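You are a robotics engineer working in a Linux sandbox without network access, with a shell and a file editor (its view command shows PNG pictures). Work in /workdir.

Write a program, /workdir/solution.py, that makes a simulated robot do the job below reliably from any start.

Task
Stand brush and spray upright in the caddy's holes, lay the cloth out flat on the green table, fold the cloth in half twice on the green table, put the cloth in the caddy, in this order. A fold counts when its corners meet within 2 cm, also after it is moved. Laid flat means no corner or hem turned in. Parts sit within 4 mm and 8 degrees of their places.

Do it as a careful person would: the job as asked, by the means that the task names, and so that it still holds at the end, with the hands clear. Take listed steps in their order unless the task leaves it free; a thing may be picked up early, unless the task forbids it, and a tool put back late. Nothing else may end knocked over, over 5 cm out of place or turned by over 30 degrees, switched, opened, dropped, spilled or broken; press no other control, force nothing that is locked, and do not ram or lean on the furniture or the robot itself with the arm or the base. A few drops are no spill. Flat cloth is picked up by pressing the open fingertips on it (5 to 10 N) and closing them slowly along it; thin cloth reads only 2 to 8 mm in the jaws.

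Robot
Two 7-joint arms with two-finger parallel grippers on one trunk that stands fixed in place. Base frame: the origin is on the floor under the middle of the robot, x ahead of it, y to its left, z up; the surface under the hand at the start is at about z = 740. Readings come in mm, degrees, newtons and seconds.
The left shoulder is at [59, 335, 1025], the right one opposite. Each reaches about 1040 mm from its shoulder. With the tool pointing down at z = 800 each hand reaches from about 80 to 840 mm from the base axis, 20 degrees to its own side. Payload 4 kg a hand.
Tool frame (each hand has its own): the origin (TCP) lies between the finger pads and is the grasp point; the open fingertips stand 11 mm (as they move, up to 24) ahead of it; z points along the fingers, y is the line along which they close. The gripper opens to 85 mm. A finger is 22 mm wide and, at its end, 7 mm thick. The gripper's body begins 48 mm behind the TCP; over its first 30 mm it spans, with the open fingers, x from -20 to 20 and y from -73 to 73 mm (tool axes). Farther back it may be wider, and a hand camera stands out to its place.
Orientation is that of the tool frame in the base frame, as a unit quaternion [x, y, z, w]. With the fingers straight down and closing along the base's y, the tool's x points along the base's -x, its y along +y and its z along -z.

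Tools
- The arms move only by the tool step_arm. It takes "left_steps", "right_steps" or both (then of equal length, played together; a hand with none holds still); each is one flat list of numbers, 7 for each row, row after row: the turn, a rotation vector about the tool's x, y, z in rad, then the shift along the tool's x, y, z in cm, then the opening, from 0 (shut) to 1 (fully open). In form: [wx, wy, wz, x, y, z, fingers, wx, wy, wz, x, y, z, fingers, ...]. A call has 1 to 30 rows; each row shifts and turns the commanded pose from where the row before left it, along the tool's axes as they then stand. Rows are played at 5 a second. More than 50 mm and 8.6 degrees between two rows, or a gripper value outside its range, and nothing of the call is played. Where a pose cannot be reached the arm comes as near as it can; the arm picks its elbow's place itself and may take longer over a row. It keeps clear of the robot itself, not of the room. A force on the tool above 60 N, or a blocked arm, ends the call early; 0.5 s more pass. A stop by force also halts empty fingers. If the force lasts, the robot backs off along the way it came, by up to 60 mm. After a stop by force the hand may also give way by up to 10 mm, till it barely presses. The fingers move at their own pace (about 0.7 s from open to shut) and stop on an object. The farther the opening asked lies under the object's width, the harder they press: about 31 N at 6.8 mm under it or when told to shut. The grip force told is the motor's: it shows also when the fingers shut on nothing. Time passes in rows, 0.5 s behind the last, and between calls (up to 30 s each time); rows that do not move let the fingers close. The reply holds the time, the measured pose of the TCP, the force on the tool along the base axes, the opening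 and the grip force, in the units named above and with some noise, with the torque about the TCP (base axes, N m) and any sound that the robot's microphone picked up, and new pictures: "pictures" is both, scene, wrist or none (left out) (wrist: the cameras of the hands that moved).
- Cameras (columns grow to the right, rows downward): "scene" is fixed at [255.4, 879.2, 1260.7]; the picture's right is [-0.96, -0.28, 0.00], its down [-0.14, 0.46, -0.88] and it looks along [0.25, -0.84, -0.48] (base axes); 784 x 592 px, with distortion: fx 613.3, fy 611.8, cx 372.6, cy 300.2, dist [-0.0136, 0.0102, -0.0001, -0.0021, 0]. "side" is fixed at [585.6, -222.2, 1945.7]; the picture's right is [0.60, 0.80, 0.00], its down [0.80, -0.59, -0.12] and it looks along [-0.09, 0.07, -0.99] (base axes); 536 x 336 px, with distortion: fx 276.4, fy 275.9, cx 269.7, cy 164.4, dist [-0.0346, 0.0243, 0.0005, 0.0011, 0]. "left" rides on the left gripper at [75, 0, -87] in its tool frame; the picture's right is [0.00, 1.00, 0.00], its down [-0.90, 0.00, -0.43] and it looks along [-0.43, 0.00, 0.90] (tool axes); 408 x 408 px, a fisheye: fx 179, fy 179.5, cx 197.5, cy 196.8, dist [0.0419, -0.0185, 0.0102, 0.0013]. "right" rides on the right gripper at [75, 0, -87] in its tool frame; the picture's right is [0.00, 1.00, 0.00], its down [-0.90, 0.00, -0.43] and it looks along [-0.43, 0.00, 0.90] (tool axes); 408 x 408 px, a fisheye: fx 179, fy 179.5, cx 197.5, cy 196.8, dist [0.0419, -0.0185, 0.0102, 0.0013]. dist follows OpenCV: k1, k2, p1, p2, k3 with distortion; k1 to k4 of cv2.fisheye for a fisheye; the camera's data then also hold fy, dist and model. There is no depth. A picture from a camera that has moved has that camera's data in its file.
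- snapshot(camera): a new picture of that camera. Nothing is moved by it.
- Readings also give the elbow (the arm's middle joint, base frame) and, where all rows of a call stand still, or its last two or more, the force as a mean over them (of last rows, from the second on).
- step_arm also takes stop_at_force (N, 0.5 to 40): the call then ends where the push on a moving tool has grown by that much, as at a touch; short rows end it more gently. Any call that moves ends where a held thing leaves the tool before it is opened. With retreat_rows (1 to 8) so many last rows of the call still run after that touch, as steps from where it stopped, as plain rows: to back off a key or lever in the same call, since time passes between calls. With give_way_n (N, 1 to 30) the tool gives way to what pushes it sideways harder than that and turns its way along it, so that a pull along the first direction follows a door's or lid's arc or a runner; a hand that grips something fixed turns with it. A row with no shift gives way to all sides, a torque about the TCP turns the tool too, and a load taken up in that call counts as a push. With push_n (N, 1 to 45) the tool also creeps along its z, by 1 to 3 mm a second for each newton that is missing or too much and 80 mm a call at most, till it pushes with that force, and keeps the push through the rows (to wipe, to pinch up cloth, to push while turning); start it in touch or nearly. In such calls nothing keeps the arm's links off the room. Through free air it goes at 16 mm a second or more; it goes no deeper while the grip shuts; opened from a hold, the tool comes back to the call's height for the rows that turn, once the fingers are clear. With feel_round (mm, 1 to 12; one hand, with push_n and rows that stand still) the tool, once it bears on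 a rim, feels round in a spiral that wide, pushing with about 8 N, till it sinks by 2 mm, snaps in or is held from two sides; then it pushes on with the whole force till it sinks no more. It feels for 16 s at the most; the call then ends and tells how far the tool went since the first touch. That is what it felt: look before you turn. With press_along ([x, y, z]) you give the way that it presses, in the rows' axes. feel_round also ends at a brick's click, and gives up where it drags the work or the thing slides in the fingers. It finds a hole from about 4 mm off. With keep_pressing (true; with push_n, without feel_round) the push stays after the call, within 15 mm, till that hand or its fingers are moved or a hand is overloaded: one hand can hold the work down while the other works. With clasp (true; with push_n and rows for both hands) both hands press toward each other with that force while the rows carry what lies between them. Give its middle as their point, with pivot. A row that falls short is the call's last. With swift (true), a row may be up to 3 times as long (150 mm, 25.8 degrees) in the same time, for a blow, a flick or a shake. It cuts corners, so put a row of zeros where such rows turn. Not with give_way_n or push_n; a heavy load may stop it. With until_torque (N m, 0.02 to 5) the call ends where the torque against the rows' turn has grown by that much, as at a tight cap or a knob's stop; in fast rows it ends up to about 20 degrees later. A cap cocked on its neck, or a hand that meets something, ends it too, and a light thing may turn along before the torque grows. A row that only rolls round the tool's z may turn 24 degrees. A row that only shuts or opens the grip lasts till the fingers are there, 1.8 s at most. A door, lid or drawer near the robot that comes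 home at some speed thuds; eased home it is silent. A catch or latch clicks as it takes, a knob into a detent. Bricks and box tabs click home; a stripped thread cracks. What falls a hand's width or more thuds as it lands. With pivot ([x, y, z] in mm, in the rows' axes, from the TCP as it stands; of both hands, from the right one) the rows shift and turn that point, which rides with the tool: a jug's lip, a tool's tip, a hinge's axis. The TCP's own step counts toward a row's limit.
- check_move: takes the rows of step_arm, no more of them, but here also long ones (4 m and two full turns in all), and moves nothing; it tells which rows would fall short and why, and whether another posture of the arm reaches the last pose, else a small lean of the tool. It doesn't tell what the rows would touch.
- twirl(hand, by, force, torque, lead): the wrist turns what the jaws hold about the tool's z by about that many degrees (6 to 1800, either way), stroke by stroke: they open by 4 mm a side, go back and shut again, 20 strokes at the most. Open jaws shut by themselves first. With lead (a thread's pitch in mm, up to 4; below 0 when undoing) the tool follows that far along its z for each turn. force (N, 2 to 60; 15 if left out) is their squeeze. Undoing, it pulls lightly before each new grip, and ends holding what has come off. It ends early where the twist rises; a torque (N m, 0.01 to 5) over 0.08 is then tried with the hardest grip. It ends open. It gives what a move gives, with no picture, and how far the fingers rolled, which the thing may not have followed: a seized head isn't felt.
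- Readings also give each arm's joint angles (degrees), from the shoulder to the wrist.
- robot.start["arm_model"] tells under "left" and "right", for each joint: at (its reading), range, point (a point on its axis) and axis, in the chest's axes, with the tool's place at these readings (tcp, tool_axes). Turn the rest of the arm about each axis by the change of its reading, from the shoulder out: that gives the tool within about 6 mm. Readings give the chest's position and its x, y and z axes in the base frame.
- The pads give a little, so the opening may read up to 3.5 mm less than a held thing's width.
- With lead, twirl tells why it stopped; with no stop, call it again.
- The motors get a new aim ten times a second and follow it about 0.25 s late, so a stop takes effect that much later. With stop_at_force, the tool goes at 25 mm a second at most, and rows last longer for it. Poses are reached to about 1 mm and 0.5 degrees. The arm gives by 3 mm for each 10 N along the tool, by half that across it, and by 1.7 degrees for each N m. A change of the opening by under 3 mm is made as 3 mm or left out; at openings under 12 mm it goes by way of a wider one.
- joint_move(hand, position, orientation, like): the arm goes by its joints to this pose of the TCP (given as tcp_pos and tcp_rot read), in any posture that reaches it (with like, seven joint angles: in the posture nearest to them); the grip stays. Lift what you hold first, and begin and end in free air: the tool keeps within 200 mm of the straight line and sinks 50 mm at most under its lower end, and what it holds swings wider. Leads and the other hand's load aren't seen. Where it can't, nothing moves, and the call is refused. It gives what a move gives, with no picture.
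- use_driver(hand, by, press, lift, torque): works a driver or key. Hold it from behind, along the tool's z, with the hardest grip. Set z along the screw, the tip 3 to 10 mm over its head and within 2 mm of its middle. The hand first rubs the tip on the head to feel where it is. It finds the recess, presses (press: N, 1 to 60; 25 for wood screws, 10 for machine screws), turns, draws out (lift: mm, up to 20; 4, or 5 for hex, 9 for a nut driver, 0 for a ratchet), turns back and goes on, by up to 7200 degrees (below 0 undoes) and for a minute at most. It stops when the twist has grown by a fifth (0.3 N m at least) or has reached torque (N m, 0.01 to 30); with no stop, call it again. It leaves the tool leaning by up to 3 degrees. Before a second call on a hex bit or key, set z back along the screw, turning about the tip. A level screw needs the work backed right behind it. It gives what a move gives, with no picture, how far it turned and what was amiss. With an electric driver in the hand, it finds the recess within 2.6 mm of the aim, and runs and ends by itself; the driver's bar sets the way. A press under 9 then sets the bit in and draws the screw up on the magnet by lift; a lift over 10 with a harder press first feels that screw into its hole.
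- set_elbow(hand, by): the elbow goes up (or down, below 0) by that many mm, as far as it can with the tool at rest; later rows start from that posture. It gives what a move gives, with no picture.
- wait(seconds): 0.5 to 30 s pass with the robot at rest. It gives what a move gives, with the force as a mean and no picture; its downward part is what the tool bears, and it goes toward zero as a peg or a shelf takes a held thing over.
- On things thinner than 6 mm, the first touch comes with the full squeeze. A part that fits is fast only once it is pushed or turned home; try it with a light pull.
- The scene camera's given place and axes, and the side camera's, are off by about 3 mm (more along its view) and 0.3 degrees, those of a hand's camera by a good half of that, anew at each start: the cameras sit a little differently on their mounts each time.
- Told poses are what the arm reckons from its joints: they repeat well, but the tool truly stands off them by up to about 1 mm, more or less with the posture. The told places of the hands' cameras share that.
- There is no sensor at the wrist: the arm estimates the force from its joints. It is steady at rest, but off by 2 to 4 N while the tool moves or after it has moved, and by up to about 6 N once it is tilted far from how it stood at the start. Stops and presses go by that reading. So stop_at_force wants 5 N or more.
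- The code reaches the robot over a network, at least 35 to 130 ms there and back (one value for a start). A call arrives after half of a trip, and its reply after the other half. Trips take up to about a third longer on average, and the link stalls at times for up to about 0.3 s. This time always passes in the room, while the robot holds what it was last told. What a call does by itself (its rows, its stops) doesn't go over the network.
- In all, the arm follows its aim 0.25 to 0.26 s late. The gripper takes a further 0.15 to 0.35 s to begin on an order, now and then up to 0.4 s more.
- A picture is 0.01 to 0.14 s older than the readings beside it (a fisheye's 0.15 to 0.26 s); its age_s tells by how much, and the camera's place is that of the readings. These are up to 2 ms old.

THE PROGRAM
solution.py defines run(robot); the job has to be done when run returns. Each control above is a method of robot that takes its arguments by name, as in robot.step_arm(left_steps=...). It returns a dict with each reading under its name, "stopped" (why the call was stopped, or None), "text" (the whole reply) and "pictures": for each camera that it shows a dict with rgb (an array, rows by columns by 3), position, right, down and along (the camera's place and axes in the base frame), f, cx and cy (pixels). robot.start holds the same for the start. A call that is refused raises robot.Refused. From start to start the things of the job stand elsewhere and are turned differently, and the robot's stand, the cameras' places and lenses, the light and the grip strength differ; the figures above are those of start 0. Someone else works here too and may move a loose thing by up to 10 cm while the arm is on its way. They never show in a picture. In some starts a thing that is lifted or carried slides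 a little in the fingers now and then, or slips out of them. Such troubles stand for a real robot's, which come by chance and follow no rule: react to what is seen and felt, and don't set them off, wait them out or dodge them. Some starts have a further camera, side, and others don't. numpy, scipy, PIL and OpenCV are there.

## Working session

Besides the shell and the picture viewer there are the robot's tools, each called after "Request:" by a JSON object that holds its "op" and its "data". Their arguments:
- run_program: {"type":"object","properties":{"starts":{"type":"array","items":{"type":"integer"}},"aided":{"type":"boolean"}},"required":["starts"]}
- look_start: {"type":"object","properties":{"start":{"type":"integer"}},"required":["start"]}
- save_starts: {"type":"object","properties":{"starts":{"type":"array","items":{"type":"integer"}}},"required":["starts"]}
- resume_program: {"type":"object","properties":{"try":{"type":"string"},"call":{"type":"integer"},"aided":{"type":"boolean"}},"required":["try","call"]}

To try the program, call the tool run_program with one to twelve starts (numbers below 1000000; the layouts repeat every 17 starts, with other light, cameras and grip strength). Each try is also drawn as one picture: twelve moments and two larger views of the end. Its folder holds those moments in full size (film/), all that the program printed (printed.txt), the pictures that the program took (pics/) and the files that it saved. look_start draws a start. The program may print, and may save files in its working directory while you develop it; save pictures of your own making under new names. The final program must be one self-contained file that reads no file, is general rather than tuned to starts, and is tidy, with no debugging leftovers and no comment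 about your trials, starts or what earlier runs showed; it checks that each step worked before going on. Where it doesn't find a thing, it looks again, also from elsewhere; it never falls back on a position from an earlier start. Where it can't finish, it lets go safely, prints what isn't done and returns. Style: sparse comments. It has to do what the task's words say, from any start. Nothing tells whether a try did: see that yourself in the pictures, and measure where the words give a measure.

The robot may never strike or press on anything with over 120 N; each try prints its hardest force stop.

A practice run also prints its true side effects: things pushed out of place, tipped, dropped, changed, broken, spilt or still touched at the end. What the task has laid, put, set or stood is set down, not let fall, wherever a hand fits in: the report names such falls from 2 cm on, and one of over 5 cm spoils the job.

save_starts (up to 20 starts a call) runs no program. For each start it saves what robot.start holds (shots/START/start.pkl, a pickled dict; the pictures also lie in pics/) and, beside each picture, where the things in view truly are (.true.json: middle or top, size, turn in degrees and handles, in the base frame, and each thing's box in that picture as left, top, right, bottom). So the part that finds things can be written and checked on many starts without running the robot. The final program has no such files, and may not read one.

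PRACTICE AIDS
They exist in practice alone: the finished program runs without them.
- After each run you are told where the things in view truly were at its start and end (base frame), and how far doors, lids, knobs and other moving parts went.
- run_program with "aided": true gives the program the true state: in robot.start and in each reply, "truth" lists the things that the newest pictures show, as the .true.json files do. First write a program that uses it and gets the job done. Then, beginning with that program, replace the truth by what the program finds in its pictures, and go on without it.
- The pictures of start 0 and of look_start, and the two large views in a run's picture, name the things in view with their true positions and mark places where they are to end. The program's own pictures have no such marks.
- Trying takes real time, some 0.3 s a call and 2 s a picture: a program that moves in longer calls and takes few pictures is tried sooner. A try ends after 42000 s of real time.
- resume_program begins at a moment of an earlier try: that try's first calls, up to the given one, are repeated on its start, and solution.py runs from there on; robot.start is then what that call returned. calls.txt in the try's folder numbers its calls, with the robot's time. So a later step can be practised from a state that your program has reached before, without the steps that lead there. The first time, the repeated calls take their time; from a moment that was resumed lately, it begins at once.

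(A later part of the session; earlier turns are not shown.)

```bash
cd /workdir && cat dev/cloth.py
```

```text
SIDE = 300.0
PINCH = 40.0
OUT = {"left": 1, "right": -1}
INWARD = {"left": 270, "right": 90}


class Trouble(Exception):
    pass


def lowest_points(cam, top, floor):
    """Rays to the lowest tips of the cloth that hangs from top, with their heights."""
    side = perp(unit((top - cam.p)[:2]))
    S, Z = np.meshgrid(np.arange(-140.0, 140), np.arange(top[2] - 40, floor - 40, -1))
    pts = np.concatenate([top[:2] + S[..., None] * side, Z[..., None]], -1)
    uv = cam.project(pts).astype(np.float32)
    f = cv2.GaussianBlur(cv2.remap(cam.rgb, uv[..., 0], uv[..., 1], cv2.INTER_LINEAR).astype(np.float32), (0, 0), 1.2)
    blue = (blueness(f) > 0.055) & (f[..., 1] - f[..., 0] > 0.4 * (f[..., 2] - f[..., 0])) & (f[..., 2] > 45)
    n, labels, stats, _ = cv2.connectedComponentsWithStats(cv2.morphologyEx(blue.astype(np.uint8), cv2.MORPH_OPEN, disc(1)))
    if n < 2 or stats[1:, 4].max() < 500:
        return []
    mask = labels == 1 + np.argmax(stats[1:, 4])
    depth = np.where(mask.any(0), len(mask) - 1 - np.argmax(mask[::-1], 0), -1)
    tips = []
    for c in np.argsort(-depth, kind="stable"):
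        near = np.arange(max(0, c - 20), min(len(depth), c + 21))
        if depth[c] >= max(depth[near].max(), depth.max() - 45) and all(abs(c - k) > 20 for k, _ in tips):
            tips.append((c, pts[depth[c], int(near[depth[near] >= depth[c] - 3].mean())]))
    SHOW.append((f, mask, [(c, depth[c]) for c, _ in tips]))
    return [p for _, p in tips]


def meet(p, u, q, v):
    """The point nearest to two lines, and by how much they miss each other."""
    s, t = np.linalg.lstsq(np.array([u, -v]).T, q - p, rcond=None)[0]
    return (p + s * u + q + t * v) / 2, norm(p + s * u - q - t * v)


class ClothWork:
    def tip(self, h):
        return self.p[h] + TIP * self.R[h][:, 2]

    def park(self, h):
        at = vec(400, self.mid + OUT[h] * 330, self.z + 290)
        return to(at, vec(pick_yaw(h, at, 180 + OUT[h] * 60, now=self.a[h][0]), 0, 0))

    def shape(self, h):
        return Shape(self.look(h), self.box, self.z + 1.5)

    def view(self, h, xy, height=420, yaw=180, also=None):
        """Look straight down on a place with one hand's camera."""
        at = P(xy + toward(yaw) * 80, self.z + height - 87 - TIP)
        legs = [{h: tip_to(h, at, yaw, 85), **(also or {})}]
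        low = [k for k in legs[0] if self.p[k][2] < self.z + 70]
        if low:
            legs.insert(0, {k: to(P(self.p[k], self.z + 90)) for k in low})
        self.move(*legs)
        return self.shape(h)

    def pinch(self, grips, width=PINCH):
        """Press the open fingertips on the cloth and close them along it."""
        legs = [{h: tip_to(h, P(g, self.z + 65), yaw, width) for h, (g, yaw) in grips.items()}]
        for h in HANDS:
            if h not in grips and not self.holds(h):
                legs[0][h] = self.park(h)
        low = [h for h in legs[0] if self.tip(h)[2] < self.z + 50]
        if low:
            legs.insert(0, {h: to(P(self.p[h], self.z + 65 + TIP)) for h in low})
        self.move(*legs, {**{h: to(P(g, self.z + TIP + 4), (yaw, 0, 0)) for h, (g, yaw) in grips.items()}, "speed": 160})
        steps = [width, *np.linspace(width, 7, round(width / 9) + 1)]
        self.move(*[{h: to(w=w) for h in grips} for w in steps], push_n=7)
        self.move({h: to(self.p[h] + UP * 3.5) for h in grips}, {h: to(w=0) for h in grips})
        return all(self.holds(h) for h in grips)

    def holds(self, h):
        return self.w[h] == 0 and self.width(h) > 0.5

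    def let_go(self, hands, width=30):
        self.move({h: to(w=width) for h in hands}, {"rows": 1},
                  {h: to(self.p[h] + UP * 60) for h in hands}, speed=150)

    def corner_grip(self, s, q):
        yaw = heading(q.inward)
        for depth in range(28, 60, 2):
            g = q.tip + q.inward * depth
            if s.footing(g, yaw, PINCH) > 0.7:
                break
        return g, yaw

    def both(self, centre, angle, span, z, yaws):
        """Leg that holds the two grips level, the left one toward angle."""
        return {h: tip_to(h, P(centre + OUT[h] * toward(angle) * span / 2, z), yaws[h]) for h in HANDS}

    def reach_in(self, h, point, aim, back, w=None):
        """Pose of a nearly level hand, camera below, that stands back from a point."""
        a = leaned(INWARD[h] + OUT[h] * aim, toward(INWARD[h] + OUT[h] * aim) * 70)
        return to(point - back * pose_rot(a)[:, 2], a, w)

    def sight_tip(self, f, top, guess):
        """Find the lowest corner of the hanging cloth from two sides."""
        views = []
        for aim in (-12, 28):
            self.move({f: self.reach_in(f, guess + UP * 45, aim, 125, 85)})
            cam = self.look(f)
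            tips = lowest_points(cam, top, self.z)
            if not tips:
                return None
            views.append([(cam.p, unit(p - cam.p)) for p in tips])
            guess = P(top, max(tips[0][2], self.z + 70))
        found = [meet(*a, *b) for a in views[0] for b in views[1]]
        log("   tips", *["%s %.1f" % (p, miss) for p, miss in found])
        found = [(p[2] + 3 * miss + 0.1 * norm((p - top)[:2]), p) for p, miss in found
                 if miss < 12 and norm((p - top)[:2]) < 130 and p[2] > self.z + 45]
        return min(found, key=lambda x: x[0])[1] if found else None

    def catch_corner(self, h):
        """Let the cloth hang from hand h and take its lowest corner with the other hand."""
        f = other(h)
        top = vec(570, self.mid + (25 if h == "left" else -15), self.z + 500)
        here, guess = self.tip(h), P(top, self.z + 130)
        legs = [{h: tip_to(h, top, INWARD[h]), f: self.reach_in(f, guess + UP * 45, -12, 125, 85)}]
        if here[2] < self.z + 300:
            legs.insert(0, {h: tip_to(h, P((here + top) / 2, self.z + 330), (self.a[h][0] + INWARD[h]) / 2),
                            f: to(vec(500, self.mid + OUT[f] * 260, self.z + 250), (INWARD[f], 0, 0), 85)})
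        self.move(*legs)
        for _ in range(3):
            if not self.holds(h):
                return False
            tip = self.sight_tip(f, top, guess)
            note(self, "hang")
            if tip is None:
                continue
            guess = P(top, tip[2])
            grip = tip + unit(top - tip) * 27
            self.move({f: self.reach_in(f, grip, 28, 70)}, {f: self.reach_in(f, grip, 28, 0), "speed": 120}, {f: to(w=0)})
            if self.holds(f):
                return True
            self.move({f: to(w=85)}, {f: self.reach_in(f, grip, 28, 125)})
        return False

    def stretch(self, centre, most, z, yaws):
        self.move(self.both(centre, 90, most, z, yaws), stop_at_force=5, speed=25)
        return norm(self.tip("left") - self.tip("right"))

    def draw_down(self, start, end, span, drop, yaws):
        """Lay the cloth that hangs from both hands by drawing it along the table."""
        path = ((0.2, drop - 10), (0.55, drop * 0.62), (0.85, 50), (1, 5))
        self.move(*[self.both(start + (end - start) * t, 90, span, self.z + z, yaws) for t, z in path], speed=200)

    def lay_tent(self, h):
        """From a point in hand h and the corner below it: lay the cloth down doubled, so that a side corner shows."""
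        f = other(h)
        span = norm(self.tip(h) - self.p[f])
        start, end, z = vec(660, self.mid + 10), vec(max(345, self.near + 60), self.mid + 10), self.z + 290
        mid = (self.tip(h) + self.tip(f)) / 2
        legs = []
        for t in (1 / 3, 2 / 3):
            c, d = mid + (P(start, z) - mid) * t, rot((1, 0, 0), -OUT[h] * 90 * t) @ UP * (span - 35) / 2
            aim = INWARD[f] + OUT[f] * 28 * (1 - t)
            legs.append({h: tip_to(h, c + d, INWARD[h]), f: tip_to(f, c - d, aim, lean=toward(aim) * 70 * (1 - t))})
        self.move(*legs, self.both(start, 90, span - 25, z, INWARD))
        if not all(self.holds(k) for k in HANDS):
            return False
        got = self.stretch(start, span + 20, z, INWARD)
        log("   tent span %.0f got %.0f" % (span, got))
        self.draw_down(start, end, got - 4, 265, INWARD)
        return self.holds(f)

    def lay_flat(self, bodies, way):
        """Lift two neighbouring corners, pull the hem between them taut and lay the cloth out."""
        x0, x1 = (max(300, self.near + 20), 675) if way > 0 else (700, 385)
        start, end = vec(x0, self.mid), vec(x1, self.mid)
        l, r = self.tip("left"), self.tip("right")
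        centre, swing, span = (l + r)[:2] / 2, wrap(90 - heading(l - r)), norm(l - r)
        turn = self.turns(bodies, 90 - swing, way)
        legs = []
        for t, lift in ((0.05, 0.25), (0.35, 0.7), (0.7, 0.95), (1, 1)):
            yaws = {h: self.a[h][0] + turn[h] * t for h in HANDS}
            legs.append(self.both(centre + (start - centre) * t, 90 - swing * (1 - t), span + (SIDE - 70 - span) * min(1, 2 * t),
                                  self.z + 310 * lift, yaws))
        self.move(*legs)
        if all(self.holds(h) for h in HANDS):
            span = self.stretch(start, SIDE - 20, self.z + 310, yaws)
            log("   hem span %.0f" % span)
            self.draw_down(start, end, span - 6, 285, yaws)

    def turns(self, bodies, line, way):
        """Turn of each hand after which the cloth trails from it inward and against the way of laying."""
        swing = wrap(90 - line)
        return {h: swing + wrap(INWARD[h] - OUT[h] * 45 * way - bodies[h] - swing) for h in HANDS}

    def spread(self, s, corners):
        """Pinch the given corners, of which a hand may hold one already, and lay the cloth out by them."""
        grips = {h: self.corner_grip(s, q) for h, q in corners.items()}
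        note(self, "spread", s, grips.values())
        at = {h: grips[h][0] if h in grips else self.tip(h)[:2] for h in HANDS}
        bodies = {h: grips[h][1] if h in grips else self.a[h][0] for h in HANDS}
        line = heading(at["left"] - at["right"])
        way = 1 if perp(toward(line)) @ sum(q.inward for q in corners.values()) > 0 else -1
        turn = self.turns(bodies, line, way)
        for h, (g, body) in grips.items():
            later = vec(self.near + 100 if way > 0 else 500, self.mid + OUT[h] * 125)
            grips[h] = (g, pick_yaw(h, g, body, then=(later, turn[h])))
        if not self.pinch(grips):
            missed = [h for h in grips if not self.holds(h)]
            self.move({h: to(self.p[h] + UP * 12) for h in missed}, {h: to(w=PINCH + 10) for h in missed})
            if not self.pinch({h: (grips[h][0] + corners[h].inward * 6, grips[h][1]) for h in missed}, PINCH + 10):
                return
        self.lay_flat(bodies, way)

    def is_flat(self, s):
        if not s.area or not s.whole:
            return False
        pts, stray = s.quad()
        sides = np.linalg.norm(pts - np.roll(pts, 1, 0), axis=1)
        log("   flat? area %.3f stray %.1f" % (s.area / SIDE ** 2, stray), sides)
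        return s.area > 0.93 * SIDE ** 2 and stray < 12 and sides.min() > SIDE - 20

    def free_edge(self, s):
        """Two sound corners with a whole hem between them, by the hand that is to take each."""
        best = None
        for p in s.corners:
            for q in s.corners:
                d = q.tip - p.tip
                if min(p.worth, q.worth) < 0.5 or not SIDE - 28 < norm(d) < SIDE + 10:
                    continue
                if p.sides[0] @ unit(d) < 0.95 or q.sides[1] @ unit(d) > -0.95 or abs(unit(d)[1]) < 0.5:
                    continue
                worth = p.worth * q.worth + 0.5 * abs(unit(d)[1])
                if best is None or worth > best[0]:
                    best = (worth, dict(zip(HANDS, (q, p) if d[1] > 0 else (p, q))))

    def put_down(self):
        """Lower whatever is held to the table and let it go."""
        hands = [h for h in HANDS if self.w[h] == 0]
        high = [h for h in hands if self.holds(h) and self.tip(h)[2] > self.z + 30]
        if high:
            self.move({h: tip_to(h, vec(self.near + 250, self.mid + OUT[h] * 110, self.z + 25), self.a[h][0]) for h in high})
        if hands:
            self.let_go(hands)

    def survey(self, at=None):
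        at = vec(self.near + 260, self.mid) if at is None else at
        h = "left" if at[1] > -40 else "right"
        s = self.view(h, at, also={other(h): self.park(other(h))})
        if s.area and not s.whole:
            s = self.view(h, s.centre, 460)
        return s

    def on_table(self, g, margin=30):
        return self.near + margin < g[0] < self.far - margin and self.right + margin < g[1] < self.left - margin

    def first_grip(self, s):
        best = None
        for q in s.corners:
            g, body = self.corner_grip(s, q)
            for h in HANDS:
                if self.on_table(g) and in_reach(h, P(g, self.z), (0, 0, 0)):
                    worth = (q.worth + 0.1 * q.seen + norm(q.tip - s.centre) / 500 - norm(g - SHOULDER[h]) / 3000
                             - 0.5 * sum(norm(g - m) < 25 for m in self.tried))
                    if best is None or worth > best[0]:
                        best = (worth, h, g, body)
        if best is None:
            raise Trouble("no part of the cloth can be reached")
        _, h, g, body = best
        self.tried.append(g)
        note(self, "first", s, [(g, body)])
        return h if self.pinch({h: (g, pick_yaw(h, g, body, now=INWARD[h]))}) else None

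    def neighbour(self, s, h):
        """A sound corner one hem away from the corner that hand h holds."""
        here, best = self.tip(h)[:2], None
        for q in s.corners:
            d = here - q.tip
            along = max(e @ unit(d) for e in q.sides)
            if q.worth > 0.3 and SIDE - 65 < norm(d) < SIDE + 5 and along > 0.9 and (best is None or q.worth > best.worth):
                best = q
        return best

    def unfold(self, h):
        """With some of the cloth in hand h, work toward two neighbouring corners and lay it out by them."""
        for _ in range(3):
            f = other(h)
            if not self.catch_corner(h):
                return
            if norm(self.tip(h) - self.p[f]) > 290:
                if not self.lay_tent(h):
                    return
                self.let_go([h])
                s = self.view(h, vec(self.tip(f)[0] + 150, self.mid + OUT[h] * 20), 330, 180 + OUT[h] * 45)
                q = self.neighbour(s, f) if s.area else None
                if q:
                    return self.spread(s, {h: q})
                note(self, "tent", s)
            else:
                self.move({h: to(w=40)}, {"rows": 1}, {h: self.park(h)})
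            h = f

    def flatten(self, at, rounds=5):
        self.tried, relays = [], 0
        for k in range(rounds + 1):
            s = self.survey(at)
            at = None
            if not s.area:
                raise Trouble("the cloth is not to be seen")
            if self.is_flat(s):
                note(self, "flat", s)
                return s
            if k == rounds or self.robot.t > 170:
                break
            corners = self.free_edge(s) if relays < 2 else None
            relays = relays + 1 if corners else 0
            if corners:
                self.spread(s, corners)
            else:
                h = self.first_grip(s)
                if h:
                    self.unfold(h)
            self.put_down()
        note(self, "last", s)
        raise Trouble("the cloth does not lie flat")
```

```bash
cd /workdir && cat dev/dbg.py dev/exbase.py dev/e4.py dev/t6.py dev/offline.py
```

```text
import time as _time, pickle as _pickle, os as _os
_LOG = open("log.txt", "a")
_N = [0]
SHOW = []
_T0 = _time.time()
try:
    K = int(_os.getcwd().split("start")[-1].split("_")[0])
except ValueError:
    K = 0
np.set_printoptions(precision=1, suppress=True, linewidth=200)


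def log(*a):
    print(*[("%.2f" % x if isinstance(x, float) else x) for x in a], file=_LOG, flush=True)


def T(r, name):
    for t in (r.get("truth") or []):
        if t["name"] == name and ("centre" in t or name != "caddy"):
            return t


class Spy:
    def __init__(self, robot):
        self._r, self.start, self.Refused = robot, robot.start, robot.Refused
        self.n, self.cloth, self.t, self.truth = 0, T(robot.start, "cloth"), 0, robot.start.get("truth")

    def __getattr__(self, name):
        f = getattr(self._r, name)

        def call(**k):
            r = f(**k)
            self.n += 1
            self.t = r.get("time", self.t)
            if name == "snapshot":
                self.cloth = T(r, "cloth") or self.cloth
                self.truth = r.get("truth")
            elif name != "check_move":
                extra = [l for l in r["text"].split("\n") if not l.startswith(("left_", "right_", "chest", "time")) and "joints allow" not in l]
                hs = [h for h in HANDS if h + "_steps" in k or k.get("hand") == h]
                log(f"  #{self.n} t={self.t}", {a: b for a, b in k.items() if not a.endswith("steps")} or "",
                    *[f"| {h[0]} {r[h+'_tcp_pos']} F{r[h+'_force']} w{r[h+'_width']} g{r[h+'_grasp_force']} j{[round(j) for j in r[h+'_joint angles']]}" for h in hs], *[e[:150] for e in extra])
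            return r
        return call


def note(job, tag, s=None, marks=()):
    rb = job.robot
    t = rb.cloth
    _N[0] += 1
    log(f"== {_N[0]:02d} {tag} call={rb.n} t={rb.t} real={_time.time()-_T0:.0f}", "" if not t else f"true {[[round(x) for x in c] for c in t['own_corners']]} top {t['top_z']} open {t['lies_open']}")
    if SHOW:
        ims = []
        for f, m, tips in SHOW:
            im = np.ascontiguousarray(f.astype(np.uint8)[..., ::-1])
            cv2.drawContours(im, cv2.findContours(m.astype(np.uint8), cv2.RETR_EXTERNAL, cv2.CHAIN_APPROX_NONE)[0], -1, (0, 255, 255), 1)
            for c in tips:
                cv2.circle(im, (int(c[0]), int(c[1])), 5, (0, 0, 255), 1)
            ims.append(im)
        cv2.imwrite(f"{_N[0]:02d}_{tag}.png", np.hstack(ims))
        SHOW.clear()
    if s is not None:
        im = np.ascontiguousarray(s.image.astype(np.uint8)[..., ::-1])
        px = lambda p: tuple(int(round(x)) for x in (np.array(p[:2]) - s.origin)[::-1])
        if s.area:
            for q in s.corners:
                cv2.circle(im, px(q.tip), 4, (0, 0, 255) if q.worth > 0.5 else (0, 200, 255) if q.worth > 0.15 else (128, 128, 128), 1)
            log("     area %.3f whole %s" % (s.area / 9e4, s.whole), *[f"[{q.tip} a{q.angle:.0f} r{q.runs} b{q.blunt:.1f} w{q.worth:.2f}]" for q in s.corners if q.worth > 0.1])
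        for c in (t["own_corners"] if t else []):
            cv2.drawMarker(im, px(c), (255, 255, 255), cv2.MARKER_CROSS, 7)
        for g, y in marks:
            d = toward(y)
            for sg in (1, -1):
                cv2.line(im, px(g + perp(d) * sg * 17 - d * 11), px(g + perp(d) * sg * 17 + d * 11), (255, 0, 255), 3)
        cv2.imwrite(f"{_N[0]:02d}_{tag}.png", im[::-1, ::-1])


class Job(Arms, ClothWork):
    def __init__(self, robot, tb):
        super().__init__(robot)
        self.z = 740.0
        self.near, self.far, self.right, self.left = tb[0] - 345, tb[0] + 345, tb[1] - 440, tb[1] + 440
        self.box = (self.near - 40, self.far, self.right, self.left + 40)
        self.mid = max(0, tb[1] - 183 + 215)

    def reset(self, h):
        t = self.park(h)
        yaw = INWARD[h]
        like = [5 * OUT[h], 10, 0, 100, 0, 70, -90]
        r = self.robot.joint_move(hand=h, position=t["p"].tolist(), orientation=Rot.from_matrix(pose_rot((yaw, 0, 0))).as_quat().tolist(), like=like)
        self.a[h] = vec(yaw, 0, 0)
        self.read(r)

    def true(self, tag):
        self.robot.snapshot(camera="scene")
        note(self, tag)

    def fold1(self, s, bias=6, way=1):
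        pts, _ = s.quad()
        by = sorted(pts, key=lambda p: -p[1])
        M = {"left": (by[0] + by[1]) / 2, "right": (by[2] + by[3]) / 2}
        line = heading(M["left"] - M["right"])
        v = toward(line)
        u = -perp(v) * way
        span = norm(M["left"] - M["right"]) - 2 * 15
        c = (M["left"] + M["right"]) / 2 - u * bias
        yaws = {h: INWARD[h] + line - 90 for h in HANDS}
        self.pinch({h: (c + OUT[h] * v * span / 2, yaws[h]) for h in HANDS})
        span = norm(self.tip("left") - self.tip("right"))
        a = vec(self.fold_x, c[1]) - u * 190
        self.move(self.both(c, line, span, self.z + 175, yaws), self.both(a, line, span, self.z + 175, yaws),
                  *[self.both(a + u * d, line, span, self.z + z, yaws) for d, z in ((0, 155), (30, 130), (100, 75), (160, 25), (190, 6))], speed=130)
        self.let_go(HANDS, 25)
        s = self.survey(a + u * 115)
        note(self, "folded1", s)
        return s

    def press_pinch(self, grips, W, push, n=None):
        """grips: h -> (xy, yaw, lean)"""
        at = lambda h, z, w=None: to(P(grips[h][0], z) - TIP * pose_rot(leaned(grips[h][1], grips[h][2]))[:, 2], leaned(grips[h][1], grips[h][2]), w)
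        dz = {h: 11 * math.sin(math.radians(norm(grips[h][2]))) for h in grips}
        self.move({h: at(h, self.z + 55, W) for h in grips}, {**{h: at(h, self.z + 5 + dz[h]) for h in grips}, "speed": 160})
        steps = [W, W, *np.linspace(W, 7, n or round(W / 9) + 1)]
        self.move(*[{h: to(w=w) for h in grips} for w in steps], push_n=push)
        self.move({h: to(self.p[h] + UP * (1.4 + 0.3 * push)) for h in grips}, {h: to(w=0) for h in grips})

    def pair(self, c, line, span, z, lean, w=None):
        out = {}
        for h in HANDS:
            d = OUT[h] * toward(line)
            yaw = (INWARD[h] + line - 90) if abs(line - 90) < 45 else 180 + wrap(2 * line) / 2
            out[h] = tip_to(h, P(c + d * span / 2, z), yaw, w, -d * lean)
        return out

    def close_in(self, hands, W, push=7, last=9):
        steps = [W, *np.linspace(W, last, round(W / 10) + 1)]
        self.move(*[{h: to(w=w) for h in hands} for w in steps], push_n=push)
        self.move({h: to(self.p[h] + UP * (1.4 + 0.3 * push)) for h in hands}, {h: to(w=0) for h in hands})

    def ridge_fold(self, tag, A, B, end, way, lean, half, inside=15, W=40, push=7):
        """A: left hand's hem point"""
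        line = heading(A - B)
        c, span = (A + B) / 2, norm(A - B) - 2 * inside
        dz = 11 * math.sin(math.radians(lean))
        self.move(self.pair(c, line, span + 60, self.z + 120, lean, W), self.pair(c, line, span, self.z + 40, lean), {**self.pair(c, line, span, self.z + 5 + dz, lean), "speed": 160})
        self.close_in(HANDS, W, push)
        span = norm(self.tip("left") - self.tip("right"))
        u = perp(toward(line)) * way
        a = end - u * (half + 35)
        self.move(self.pair(c, line, span, self.z + half + 15, lean), self.pair(a, line, span, self.z + half + 15, lean), speed=130)
        self.look("left"); self.look("right")
        self.true(tag + "hang")
        self.move(*[self.pair(a + u * d, line, span, self.z + z, lean) for d, z in ((0, half), (30, half - 25), (100, 75), (half + 5, 25), (half + 35, 7))], speed=130)
        self.let_go(HANDS, 25)
        s = self.survey(end - u * half / 2)
        note(self, tag, s)
        return s


def run(robot):
    robot = Spy(robot)
    self = job = Job(robot, (585, -90))
    N = int(_os.getcwd().split("/")[-1][:3])
    s = Shape(Cam(robot.start["pictures"]["left"]), job.box, 741.5)
    job.reset("right")
    pts, _ = s.quad()
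    by = sorted(pts, key=lambda p: p[0])
    near, far = (by[0] + by[1]) / 2, (by[2] + by[3]) / 2
    s = job.ridge_fold("fold1", far, near, vec(520, 90), 1, 0, 155)
    h = "right"
    tests = [[(0.22, 70, 7, 10, 15), (0.8, 40, 20, 10, 15), (0.5, 85, 15, 0, 20)], [(0.22, 40, 7, 32, 12), (0.8, 60, 30, 0, 15), (0.5, 60, 3, 0, 15)]][N % 2]
    self.move({"left": self.park("left")})
    for t, W, push, lean, inside in tests:
        pts, _ = s.quad()
        a, b = sorted(sorted(pts, key=lambda p: p[1])[:2], key=lambda p: p[0])
        v = unit(b - a); u = perp(v)
        g = a + (b - a) * t
        while not s.covers(g)[0]: g = g + u
        while s.covers(g)[0]: g = g - u
        g = g + u * inside
        yaw = heading(u)
        ang = leaned(yaw, u * lean)
        at = lambda z, w=None: to(P(g, self.z + z + 11 * math.sin(math.radians(lean))) - TIP * pose_rot(ang)[:, 2], ang, w)
        self.move({h: at(50, W)}, {h: at(4 - 12 * (W / 85) ** 3), "speed": 150})
        job.look(h); note(job, "before")
        job.close_in([h], W, push, 12)
        job.look(h); note(job, f"W{W}p{push}l{lean}")
        p = self.p[h].copy()
        self.move({h: to(p + UP * 45)})
        job.look(h); note(job, "lifted")
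        self.move({h: to(p + UP * 2)}, {h: to(w=W)}, {"rows": 1}, {h: to(p + UP * 45)})
        s = job.view(h, vec(520, 10), 330, 135)


class Job(Arms, ClothWork):
    def __init__(self, robot):
        super().__init__(robot)
        tb = TABLE or T(robot.start, "green table")["top"]
        self.z = 740.0
        self.near, self.far, self.right, self.left = tb[0] - 345, tb[0] + 345, tb[1] - 440, tb[1] + 440
        self.box = (self.near - 40, self.far, self.right, self.left + 40)
        self.mid = max(0, tb[1] - 183 + 215)

    def fold1(self, s, variant, tilt):
        pts, _ = s.quad()
        far = sorted(pts, key=lambda p: p[0])
        src = dict(zip(HANDS, sorted(far[2:], key=lambda p: -p[1])))
        dst = dict(zip(HANDS, sorted(far[:2], key=lambda p: -p[1])))
        u = unit(sum(dst[h] - src[h] for h in HANDS))
        grips, ends = {}, {}
        for h in HANDS:
            v = unit(src[other(h)] - src[h])
            if variant == 0:
                a, c, back, body = 23, 23, 45, heading(u + v)
            elif variant == 1:
                a, c, back, body = 27, 14, 42, heading(v)
            else:
                a, c, back, body = 13, 27, 32, heading(u)
            g = src[h] + u * a + v * c
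            ends[h] = dst[h] - u * back + v * c
            grips[h] = (g, pick_yaw(h, g, body, then=(ends[h], 0)))
        note(self, "fold1", s, grips.values())
        if not self.pinch(grips):
            log("pinch failed")
        legs = []
        for t, z, k in ((0.1, 45, 0), (0.4, 105, 0.2), (0.6, 105, 0.6), (0.9, 45, 1), (1, 7 + tilt / 6, 1)):
            legs.append({h: tip_to(h, P(grips[h][0] + (ends[h] - grips[h][0]) * t, self.z + z), grips[h][1], lean=-u * tilt * k) for h in HANDS})
        self.move(*legs, speed=140)
        self.robot.snapshot(camera="scene"); self.robot.snapshot(camera="left")
        note(self, "held")
        self.move({h: to(w=30) for h in HANDS}, {"rows": 1}, {h: to(self.p[h] - self.R[h][:, 2] * 40 + UP * 20) for h in HANDS}, speed=100)
        s = self.survey(sum(dst.values()) / 2 - u * 75)
        note(self, "folded1", s)
        c = np.array(self.robot.cloth["own_corners"])[:, :2]
        log("FOLD1 variant", variant, "tilt", tilt, *[f"{h} {[np.round([(p - dst[h]) @ u, (p - dst[h]) @ unit(dst[other(h)] - dst[h])]).tolist() for p in c if norm(p - dst[h]) < 100]}" for h in HANDS])
        return s

    def fold2(self, s, variant):
        pts, _ = s.quad()
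        by = sorted(pts, key=lambda p: -p[1])
        src, dst = (by[0] + by[1]) / 2, (by[2] + by[3]) / 2
        u, h = unit(dst - src), "left"
        yaw = pick_yaw(h, src, heading(perp(u)), then=(dst, 0))
        if variant == 0:
            g, back = src + u * 29, 45
            note(self, "fold2", s, [(g, yaw)])
            self.pinch({h: (g, yaw)})
        elif variant == 1:
            yaw = pick_yaw(h, src, heading(u), then=(dst, 0))
            g, back = src + u * 13, 32
            note(self, "fold2", s, [(g, yaw)])
            self.pinch({h: (g, yaw)})
        else:
            W, inner = (52, 44) if variant == 2 else (44, 32)
            pose = lambda w, dz=0: to(P(src + u * (inner - w / 2), self.z + TIP + dz), leaned(yaw, u * math.degrees(math.atan(2.8 / (w + 7)))), w)
            def at(w, z):
                t = pose(w)
                tip = P(src + u * (inner - w / 2), z)
                return to(tip - TIP * pose_rot(t["a"])[:, 2], t["a"], w)
            note(self, "fold2", s, [(src + u * (inner - W / 2), yaw)])
            self.move({h: at(W, self.z + 60)}, {h: at(W, self.z + 4), "speed": 150})
            z = self.tip(h)[2]
            self.move({h: at(W, z), "rows": 2}, *[{h: at(w, z)} for w in np.linspace(W, 10, 5)[1:]], push_n=7)
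            self.look(h)
            self.move({h: to(self.p[h] + UP * 3.5)}, {h: to(w=0)})
            g, back = self.tip(h)[:2], inner
        end = dst - u * back
        path = [{h: tip_to(h, P(g + (end - g) * t, self.z + z), yaw)} for t, z in ((0.1, 45), (0.4, 105), (0.6, 105), (0.9, 50), (1, 14))]
        self.move(*path[:2], speed=140)
        self.robot.snapshot(camera="scene"); self.look(h)
        note(self, "lifted")
        self.move(*path[2:], speed=140)
        self.look(h)
        self.let_go([h])
        s = self.survey(dst - u * 75)
        note(self, "folded2", s)
        log("FOLD2 variant", variant)


TABLE = None


def run(robot):
    robot = Spy(robot)
    job = Job(robot)
    i = [2, 4, 5, 6, 7, 8, 10, 13, 14, 16, 19, 21].index(K)
    try:
        s = job.flatten(vec(*robot.cloth["centre"][:2]), 3)
        s = job.fold1(s, i % 3, (i // 3 % 2) * 28)
        job.fold2(s, i % 4)
    except Trouble as e:
        log("TROUBLE", e)
    log("end real", _time.time() - _T0)
import json,glob,sys,os,pickle
for f in ('base','motion','geom','shape'): exec(open(f'/workdir/dev/{f}.py').read())
np.set_printoptions(precision=1, suppress=True, linewidth=200)
def loadcam(png):
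    d=json.load(open(png[:-4]+'.json')); d['rgb']=cv2.imread(png)[...,::-1]; return Cam(d)
def truth(s):
    T={}
    for f in glob.glob(f'/workdir/shots/{s}/pics/*.true.json'):
        for t in json.load(open(f))['things']:
            if 'centre' in t or t['name']!='caddy': T[t['name']]=t
    return T
```

```bash
cd /workdir && cat dev/mock.py dev/mock6.py brief.py crop.py mont.py; cat shots/3/pics/000_scene.true.json | head -c 4000; ls runs/002_start0 runs/002_start0/pics runs/003_start0/pics
```

```text
"""Kinematic stand-in for the robot, to catch coding errors and unreachable poses before a real try."""
import pickle, sys, os, math, numpy as np, cv2
from scipy.spatial.transform import Rotation as Rot
HANDS = ("left", "right")


class Arm:
    def __init__(s, m):
        s.m = {k: np.array(v, float) for k, v in m.items()}
        s.q = s.m["at"].copy()

    def fk(s, q):
        R, t, pts, axs = np.eye(3), np.array([0, 0, 1024.7]), [], []
        for i in range(7):
            p, a = s.m["point"][i], s.m["axis"][i]
            pts.append(R @ p + t); axs.append(R @ a)
            Ri = Rot.from_rotvec(a / np.linalg.norm(a) * math.radians(q[i] - s.m["at"][i])).as_matrix()
            t = t + R @ (p - Ri @ p); R = R @ Ri
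        return R @ s.m["tcp"] + t, R @ s.m["tool_axes"].T, np.array(pts), np.array(axs)

    def go(s, p, R):
        for it in range(40):
            P, Q, pts, axs = s.fk(s.q)
            e = np.r_[p - P, 300 * Rot.from_matrix(R @ Q.T).as_rotvec()]
            if np.abs(e).max() < 0.3: break
            J = np.r_[np.cross(axs, P - pts).T, 300 * axs.T]
            lo, hi = s.m["range"].T
            free = np.where(np.minimum(s.q - lo, hi - s.q) < 8, 0.1, 1.0)
            Jw = J * free
            dq = free * (Jw.T @ np.linalg.solve(Jw @ Jw.T + 30 * np.eye(6), e))
            s.q = np.clip(s.q + np.degrees(dq) / max(1, np.abs(np.degrees(dq)).max() / 6), lo, hi)
        s.pts = np.array([pts[1], pts[3], pts[5], P - 60 * Q[:, 2]])
        return np.linalg.norm(e[:3]), np.degrees(np.linalg.norm(e[3:]) / 300)


def gap(a, b):
    t = np.linspace(0, 1, 15)[:, None]
    A = np.concatenate([a[i] + (a[i + 1] - a[i]) * t for i in range(3)]); B = np.concatenate([b[i] + (b[i + 1] - b[i]) * t for i in range(3)])
    return np.linalg.norm(A[:, None] - B, axis=2).min() - 92


class Mock:
    class Refused(Exception): pass

    def __init__(s, k, Cam, script):
        s.start = pickle.load(open(f"/workdir/shots/{k}/start.pkl", "rb"))
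        s.Cam, s.script, s.t, s.n = Cam, script, 0, 0
        s.arm = {h: Arm(s.start["arm_model"][h]) for h in HANDS}
        s.p = {h: np.array(s.start[h + "_tcp_pos"], float) for h in HANDS}
        s.R = {h: Rot.from_quat(s.start[h + "_tcp_rot"]).as_matrix() for h in HANDS}
        s.w = {h: 85.0 for h in HANDS}
        for h in HANDS: s.arm[h].go(s.p[h], s.R[h])
        s.truth = None

    def reply(s, text=""):
        r = {"time": round(s.t, 1), "stopped": None, "text": text, "pictures": {}, "truth": s.truth}
        for h in HANDS:
            r.update({h + "_tcp_pos": s.p[h].round(1).tolist(), h + "_tcp_rot": Rot.from_matrix(s.R[h]).as_quat().tolist(), h + "_force": [0, 0, 0], h + "_torque": [0, 0, 0],
                      h + "_width": round(max(s.w[h], s.script.held(s, h)), 1), h + "_grasp_force": 20, h + "_joint angles": s.arm[h].q.tolist()})
        return r

    def step_arm(s, left_steps=None, right_steps=None, **o):
        rows = {h: np.reshape(x, (-1, 7)) for h, x in zip(HANDS, (left_steps, right_steps)) if x is not None}
        n = {len(x) for x in rows.values()}
        assert len(n) == 1 and 1 <= max(n) <= 30
        text = []
        for i in range(max(n)):
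            for h, x in rows.items():
                k = 3 if o.get("swift") else 1
                assert np.linalg.norm(x[i, 3:6]) <= 5 * k and np.linalg.norm(x[i, :3]) <= math.radians(8.6 * k) and 0 <= x[i, 6] <= 1, (h, i, x[i])
                s.p[h] = s.p[h] + s.R[h] @ x[i, 3:6] * 10
                s.R[h] = s.R[h] @ Rot.from_rotvec(x[i, :3]).as_matrix()
                s.w[h] = x[i, 6] * 85
                e = s.arm[h].go(s.p[h], s.R[h])
                if e[0] > 2 or e[1] > 1: text.append(f"MOCK {h} row {i} short {e[0]:.0f} mm {e[1]:.0f} deg")
            g = gap(s.arm["left"].pts, s.arm["right"].pts)
            if g < 25: text.append(f"MOCK row {i} arms gap {g:.0f}")
        s.t += max(n) * 0.2 + 0.6
        return s.reply("\n".join(text[:1] + text[1:][-1:]))

    def wait(s, seconds):
        s.t += seconds
        return s.reply()

    def snapshot(s, camera):
        pic = dict(s.start["pictures"][camera])
        if camera in HANDS:
            R = s.R[camera]
            pic.update(position=s.p[camera] + R @ [75, 0, -87], right=R @ [0, 1, 0], down=R @ [-0.9, 0, -0.43], along=R @ [-0.43, 0, 0.9])
            cam = s.Cam(pic)
            im = np.full((408, 408, 3), (150, 185, 155), np.uint8)
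            for poly, colour in s.script.polys(s, cam):
                poly = np.array(poly, float)
                pts = np.concatenate([a + (b - a) * np.linspace(0, 1, 30)[:, None] for a, b in zip(poly, np.roll(poly, -1, 0))])
                cv2.fillPoly(im, [np.round(cam.project(pts) * 16).astype(np.int32)], colour, cv2.LINE_AA, 4)
            pic["rgb"] = im
        r = s.reply(); r["pictures"] = {camera: pic}
        return r
import sys, os, glob, json, shutil
sys.path[:0] = ["/workdir/dev", "/workdir"]
k = int(sys.argv[1])
d = f"/tmp/mock_start{k}"; shutil.rmtree(d, ignore_errors=True); os.makedirs(d); os.chdir(d)
from mock import *
import solution as S
things = [t for f in glob.glob(f'/workdir/shots/{k}/pics/*.true.json') for t in json.load(open(f))['things']]
c = [t for t in things if t["name"] == "cloth"][0]["centre"]
BLUE = (55, 140, 210)


class Script:
    n = 0
    def held(s, m, h): return 2.2
    def polys(s, m, cam):
        hold = [h for h in HANDS if m.w[h] == 0]
        if hold and m.p[hold[0]][2] > 1100:
            top = m.p[hold[0]] + 24 * m.R[hold[0]][:, 2]
            side = np.r_[S.perp(S.unit((top - cam.p)[:2])), 0]
            tip = top + [20, -15, -390]
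            return [([top, tip + side * 60 + [0, 0, 70], tip, tip - side * 60 + [0, 0, 70]], BLUE)]
        if hold and m.p[hold[0]][2] > 800 or cam.p[2] < 900: return []
        if hold:
            p = m.p[hold[0]].copy(); p[2] = 741; sg = 1 if hold[0] == "right" else -1
            return [([p + [0, -25 * sg, 0], p + [230, 168 * sg, 0], p + [60, 370 * sg, 0]], BLUE)]
        s.n += 1
        x, y = 540, 20
        if s.n == 1: P = [(c[0] + a, c[1] + b) for a, b in ((90, 0), (30, 60), (-80, 50), (-70, -40), (30, -60))]
        elif s.n == 2: P = [(x + a * 150, y + b * 150) for a, b in ((1, 1), (1, -1), (-1, -1), (-1, 1))]
        else: P = [(x - 75 + a * 75, y + b * 150) for a, b in ((1, 1), (1, -1), (-1, -1), (-1, 1))]
        return [([(*p, 741) for p in P], BLUE)]


m = Mock(k, S.Cam, Script()); m.start["truth"] = m.truth = things
S.run(m)
print(open("log.txt").read())
import sys,re,glob
for f in sorted(glob.glob(f'/workdir/runs/{sys.argv[1]}_start*/log.txt'),key=lambda f:int(f.split('start')[1].split('/')[0])):
    k=f.split('start')[1].split('/')[0]
    if len(sys.argv)>2 and k not in sys.argv[2:]: continue
    out=[]; prev=''
    for l in open(f):
        l=l.rstrip()
        if l.startswith('=='):
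            p=l.split(); out.append(f"\n  {p[1]}{p[2]}@{p[3][5:]}")
        elif l.startswith('  #'):
            if 'push_n' in prev or 'hang' in prev: out.append('w'+'/'.join(re.findall(r' w([\d.]+) g',l)))
            m=re.search(r'j\[[^\]]*\] ([a-zA-Z].*)$',l)
            if m: out.append('!'+l.split()[0]+' '+m.group(1)[:110])
        elif l.startswith('     area'): out.append('a'+l.split()[1])
        elif l.startswith('   tips'): out.append('tips%d'%l.count('['))
        else: out.append(l.strip()[:110])
        prev=l
    print('##',k,' '.join(out))
import sys, cv2, numpy as np
# usage: crop.py out cols size files...   crops plan views around the cloth
out, cols, S = sys.argv[1], int(sys.argv[2]), int(sys.argv[3])
ims=[]
for f in sys.argv[4:]:
    im=cv2.imread(f); g=im[...,::-1].astype(np.float32); s=g.sum(-1)+30
    b=(np.minimum((g[...,2]-g[...,1])/s,(g[...,2]-g[...,0])/s-0.04)>0.05).astype(np.uint8)
    n,l,st,c=cv2.connectedComponentsWithStats(b)
    if n>1:
        k=1+np.argmax(st[1:,4]); x,y=st[k,0]+st[k,2]//2, st[k,1]+st[k,3]//2
    else: x,y=im.shape[1]//2,im.shape[0]//2
    im=cv2.copyMakeBorder(im,250,250,250,250,0)[y+15:y+485,x+15:x+485]
    im=cv2.resize(im,(S,S),interpolation=cv2.INTER_AREA)
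    cv2.putText(im,f.split('start')[-1][:-4],(3,12),0,0.42,(0,0,255),1); ims.append(im)
while len(ims)%cols: ims.append(np.zeros_like(ims[0]))
cv2.imwrite(out,np.vstack([np.hstack(ims[i:i+cols]) for i in range(0,len(ims),cols)]))
print(len(ims))
import sys,glob
from PIL import Image, ImageDraw
# usage: mont.py out cols cellheight files...
out,cols,H=sys.argv[1],int(sys.argv[2]),int(sys.argv[3])
fs=sys.argv[4:]
ims=[]
for f in fs:
    im=Image.open(f).convert('RGB'); im=im.resize((int(im.width*H/im.height),H),Image.BICUBIC)
    ImageDraw.Draw(im).text((3,3),'/'.join(f.split('/')[-2:]).replace('.png',''),fill=(255,0,0)); ims.append(im)
rows=[ims[i:i+cols] for i in range(0,len(ims),cols)]
W=Image.new('RGB',(max(sum(i.width for i in r) for r in rows),H*len(rows)))
for j,r in enumerate(rows):
    x=0
    for im in r: W.paste(im,(x,j*H)); x+=im.width
W.save(out); print(W.size)
{"time_s": 0.0, "things": [{"name": "dusting brush", "centre": [554.0, -159.0, 797.0], "size": [32.0, 32.0, 115.0], "yaw": 125.0, "tilt": 0, "foot_top_z": [740.0, 855.0], "box": [471, 316, 498, 408]}, {"name": "screen spray", "centre": [685.0, -392.0, 796.0], "size": [34.0, 34.0, 112.0], "yaw": 85.0, "tilt": 0, "foot_top_z": [740.0, 852.0], "box": [545, 399, 589, 524]}, {"name": "cloth", "centre": [442.0, 191.0, 757.0], "corners": [[368.0, 296.0, 752.0], [439.0, 91.0, 744.0], [510.0, 79.0, 742.0], [444.0, 287.0, 758.0]], "top_z": 799.0, "own_corners": [[510.0, 79.0, 742.0], [457.0, 149.0, 741.0], [359.0, 208.0, 741.0], [352.0, 239.0, 741.0]], "lies_open": 0.23, "box": [419, 286, 494, 342]}, {"name": "green table", "top": [585.0, -40.0, 740.0], "size": [880.0, 690.0], "yaw": -90.0}, {"name": "caddy", "top": [395.0, -330.0, 744.0], "size": [206.0, 206.0], "yaw": -90.0}, {"name": "fake review tile", "centre":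 [475.0, -829.0, 789.0], "size": [50.0, 12.0, 58.0], "yaw": -90.0, "tilt": 0, "foot_top_z": [760.0, 818.0]}, {"name": "spam tile", "centre": [550.0, -798.0, 811.0], "size": [50.0, 12.0, 58.0], "yaw": -90.0, "tilt": 0, "foot_top_z": [782.0, 840.0]}, {"name": "caddy", "centre": [420.0, -330.0, 757.0], "size": [215.0, 265.0, 34.0], "yaw": -90.0, "tilt": 0, "foot_top_z": [740.0, 774.0], "box": [173, 379, 463, 500]}]}runs/002_start0:
calls.txt
film
film.png
pics
printed.txt
solution.py

runs/002_start0/pics:
000_left.json
000_left.png
000_right.json
000_right.png
000_scene.json
000_scene.png
000_side.json
000_side.png
002_right.json
002_right.png
005_left.json
005_left.png
007_left.json
007_left.png
007_scene.json
007_scene.png
008_left.json
008_left.png
008_scene.json
008_scene.png

runs/003_start0/pics:
000_left.json
000_left.png
000_right.json
000_right.png
000_scene.json
000_scene.png
000_side.json
000_side.png
002_left.json
002_left.png
006_left.json
006_left.png
008_left.json
008_left.png
011_left.json
011_left.png
012_scene.json
012_scene.png
014_left.json
014_left.png
015_right.json
015_right.png
016_scene.json
016_scene.png
018_right.json
018_right.png
019_scene.json
019_scene.png
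021_right.json
021_right.png
022_scene.json
022_scene.png
```

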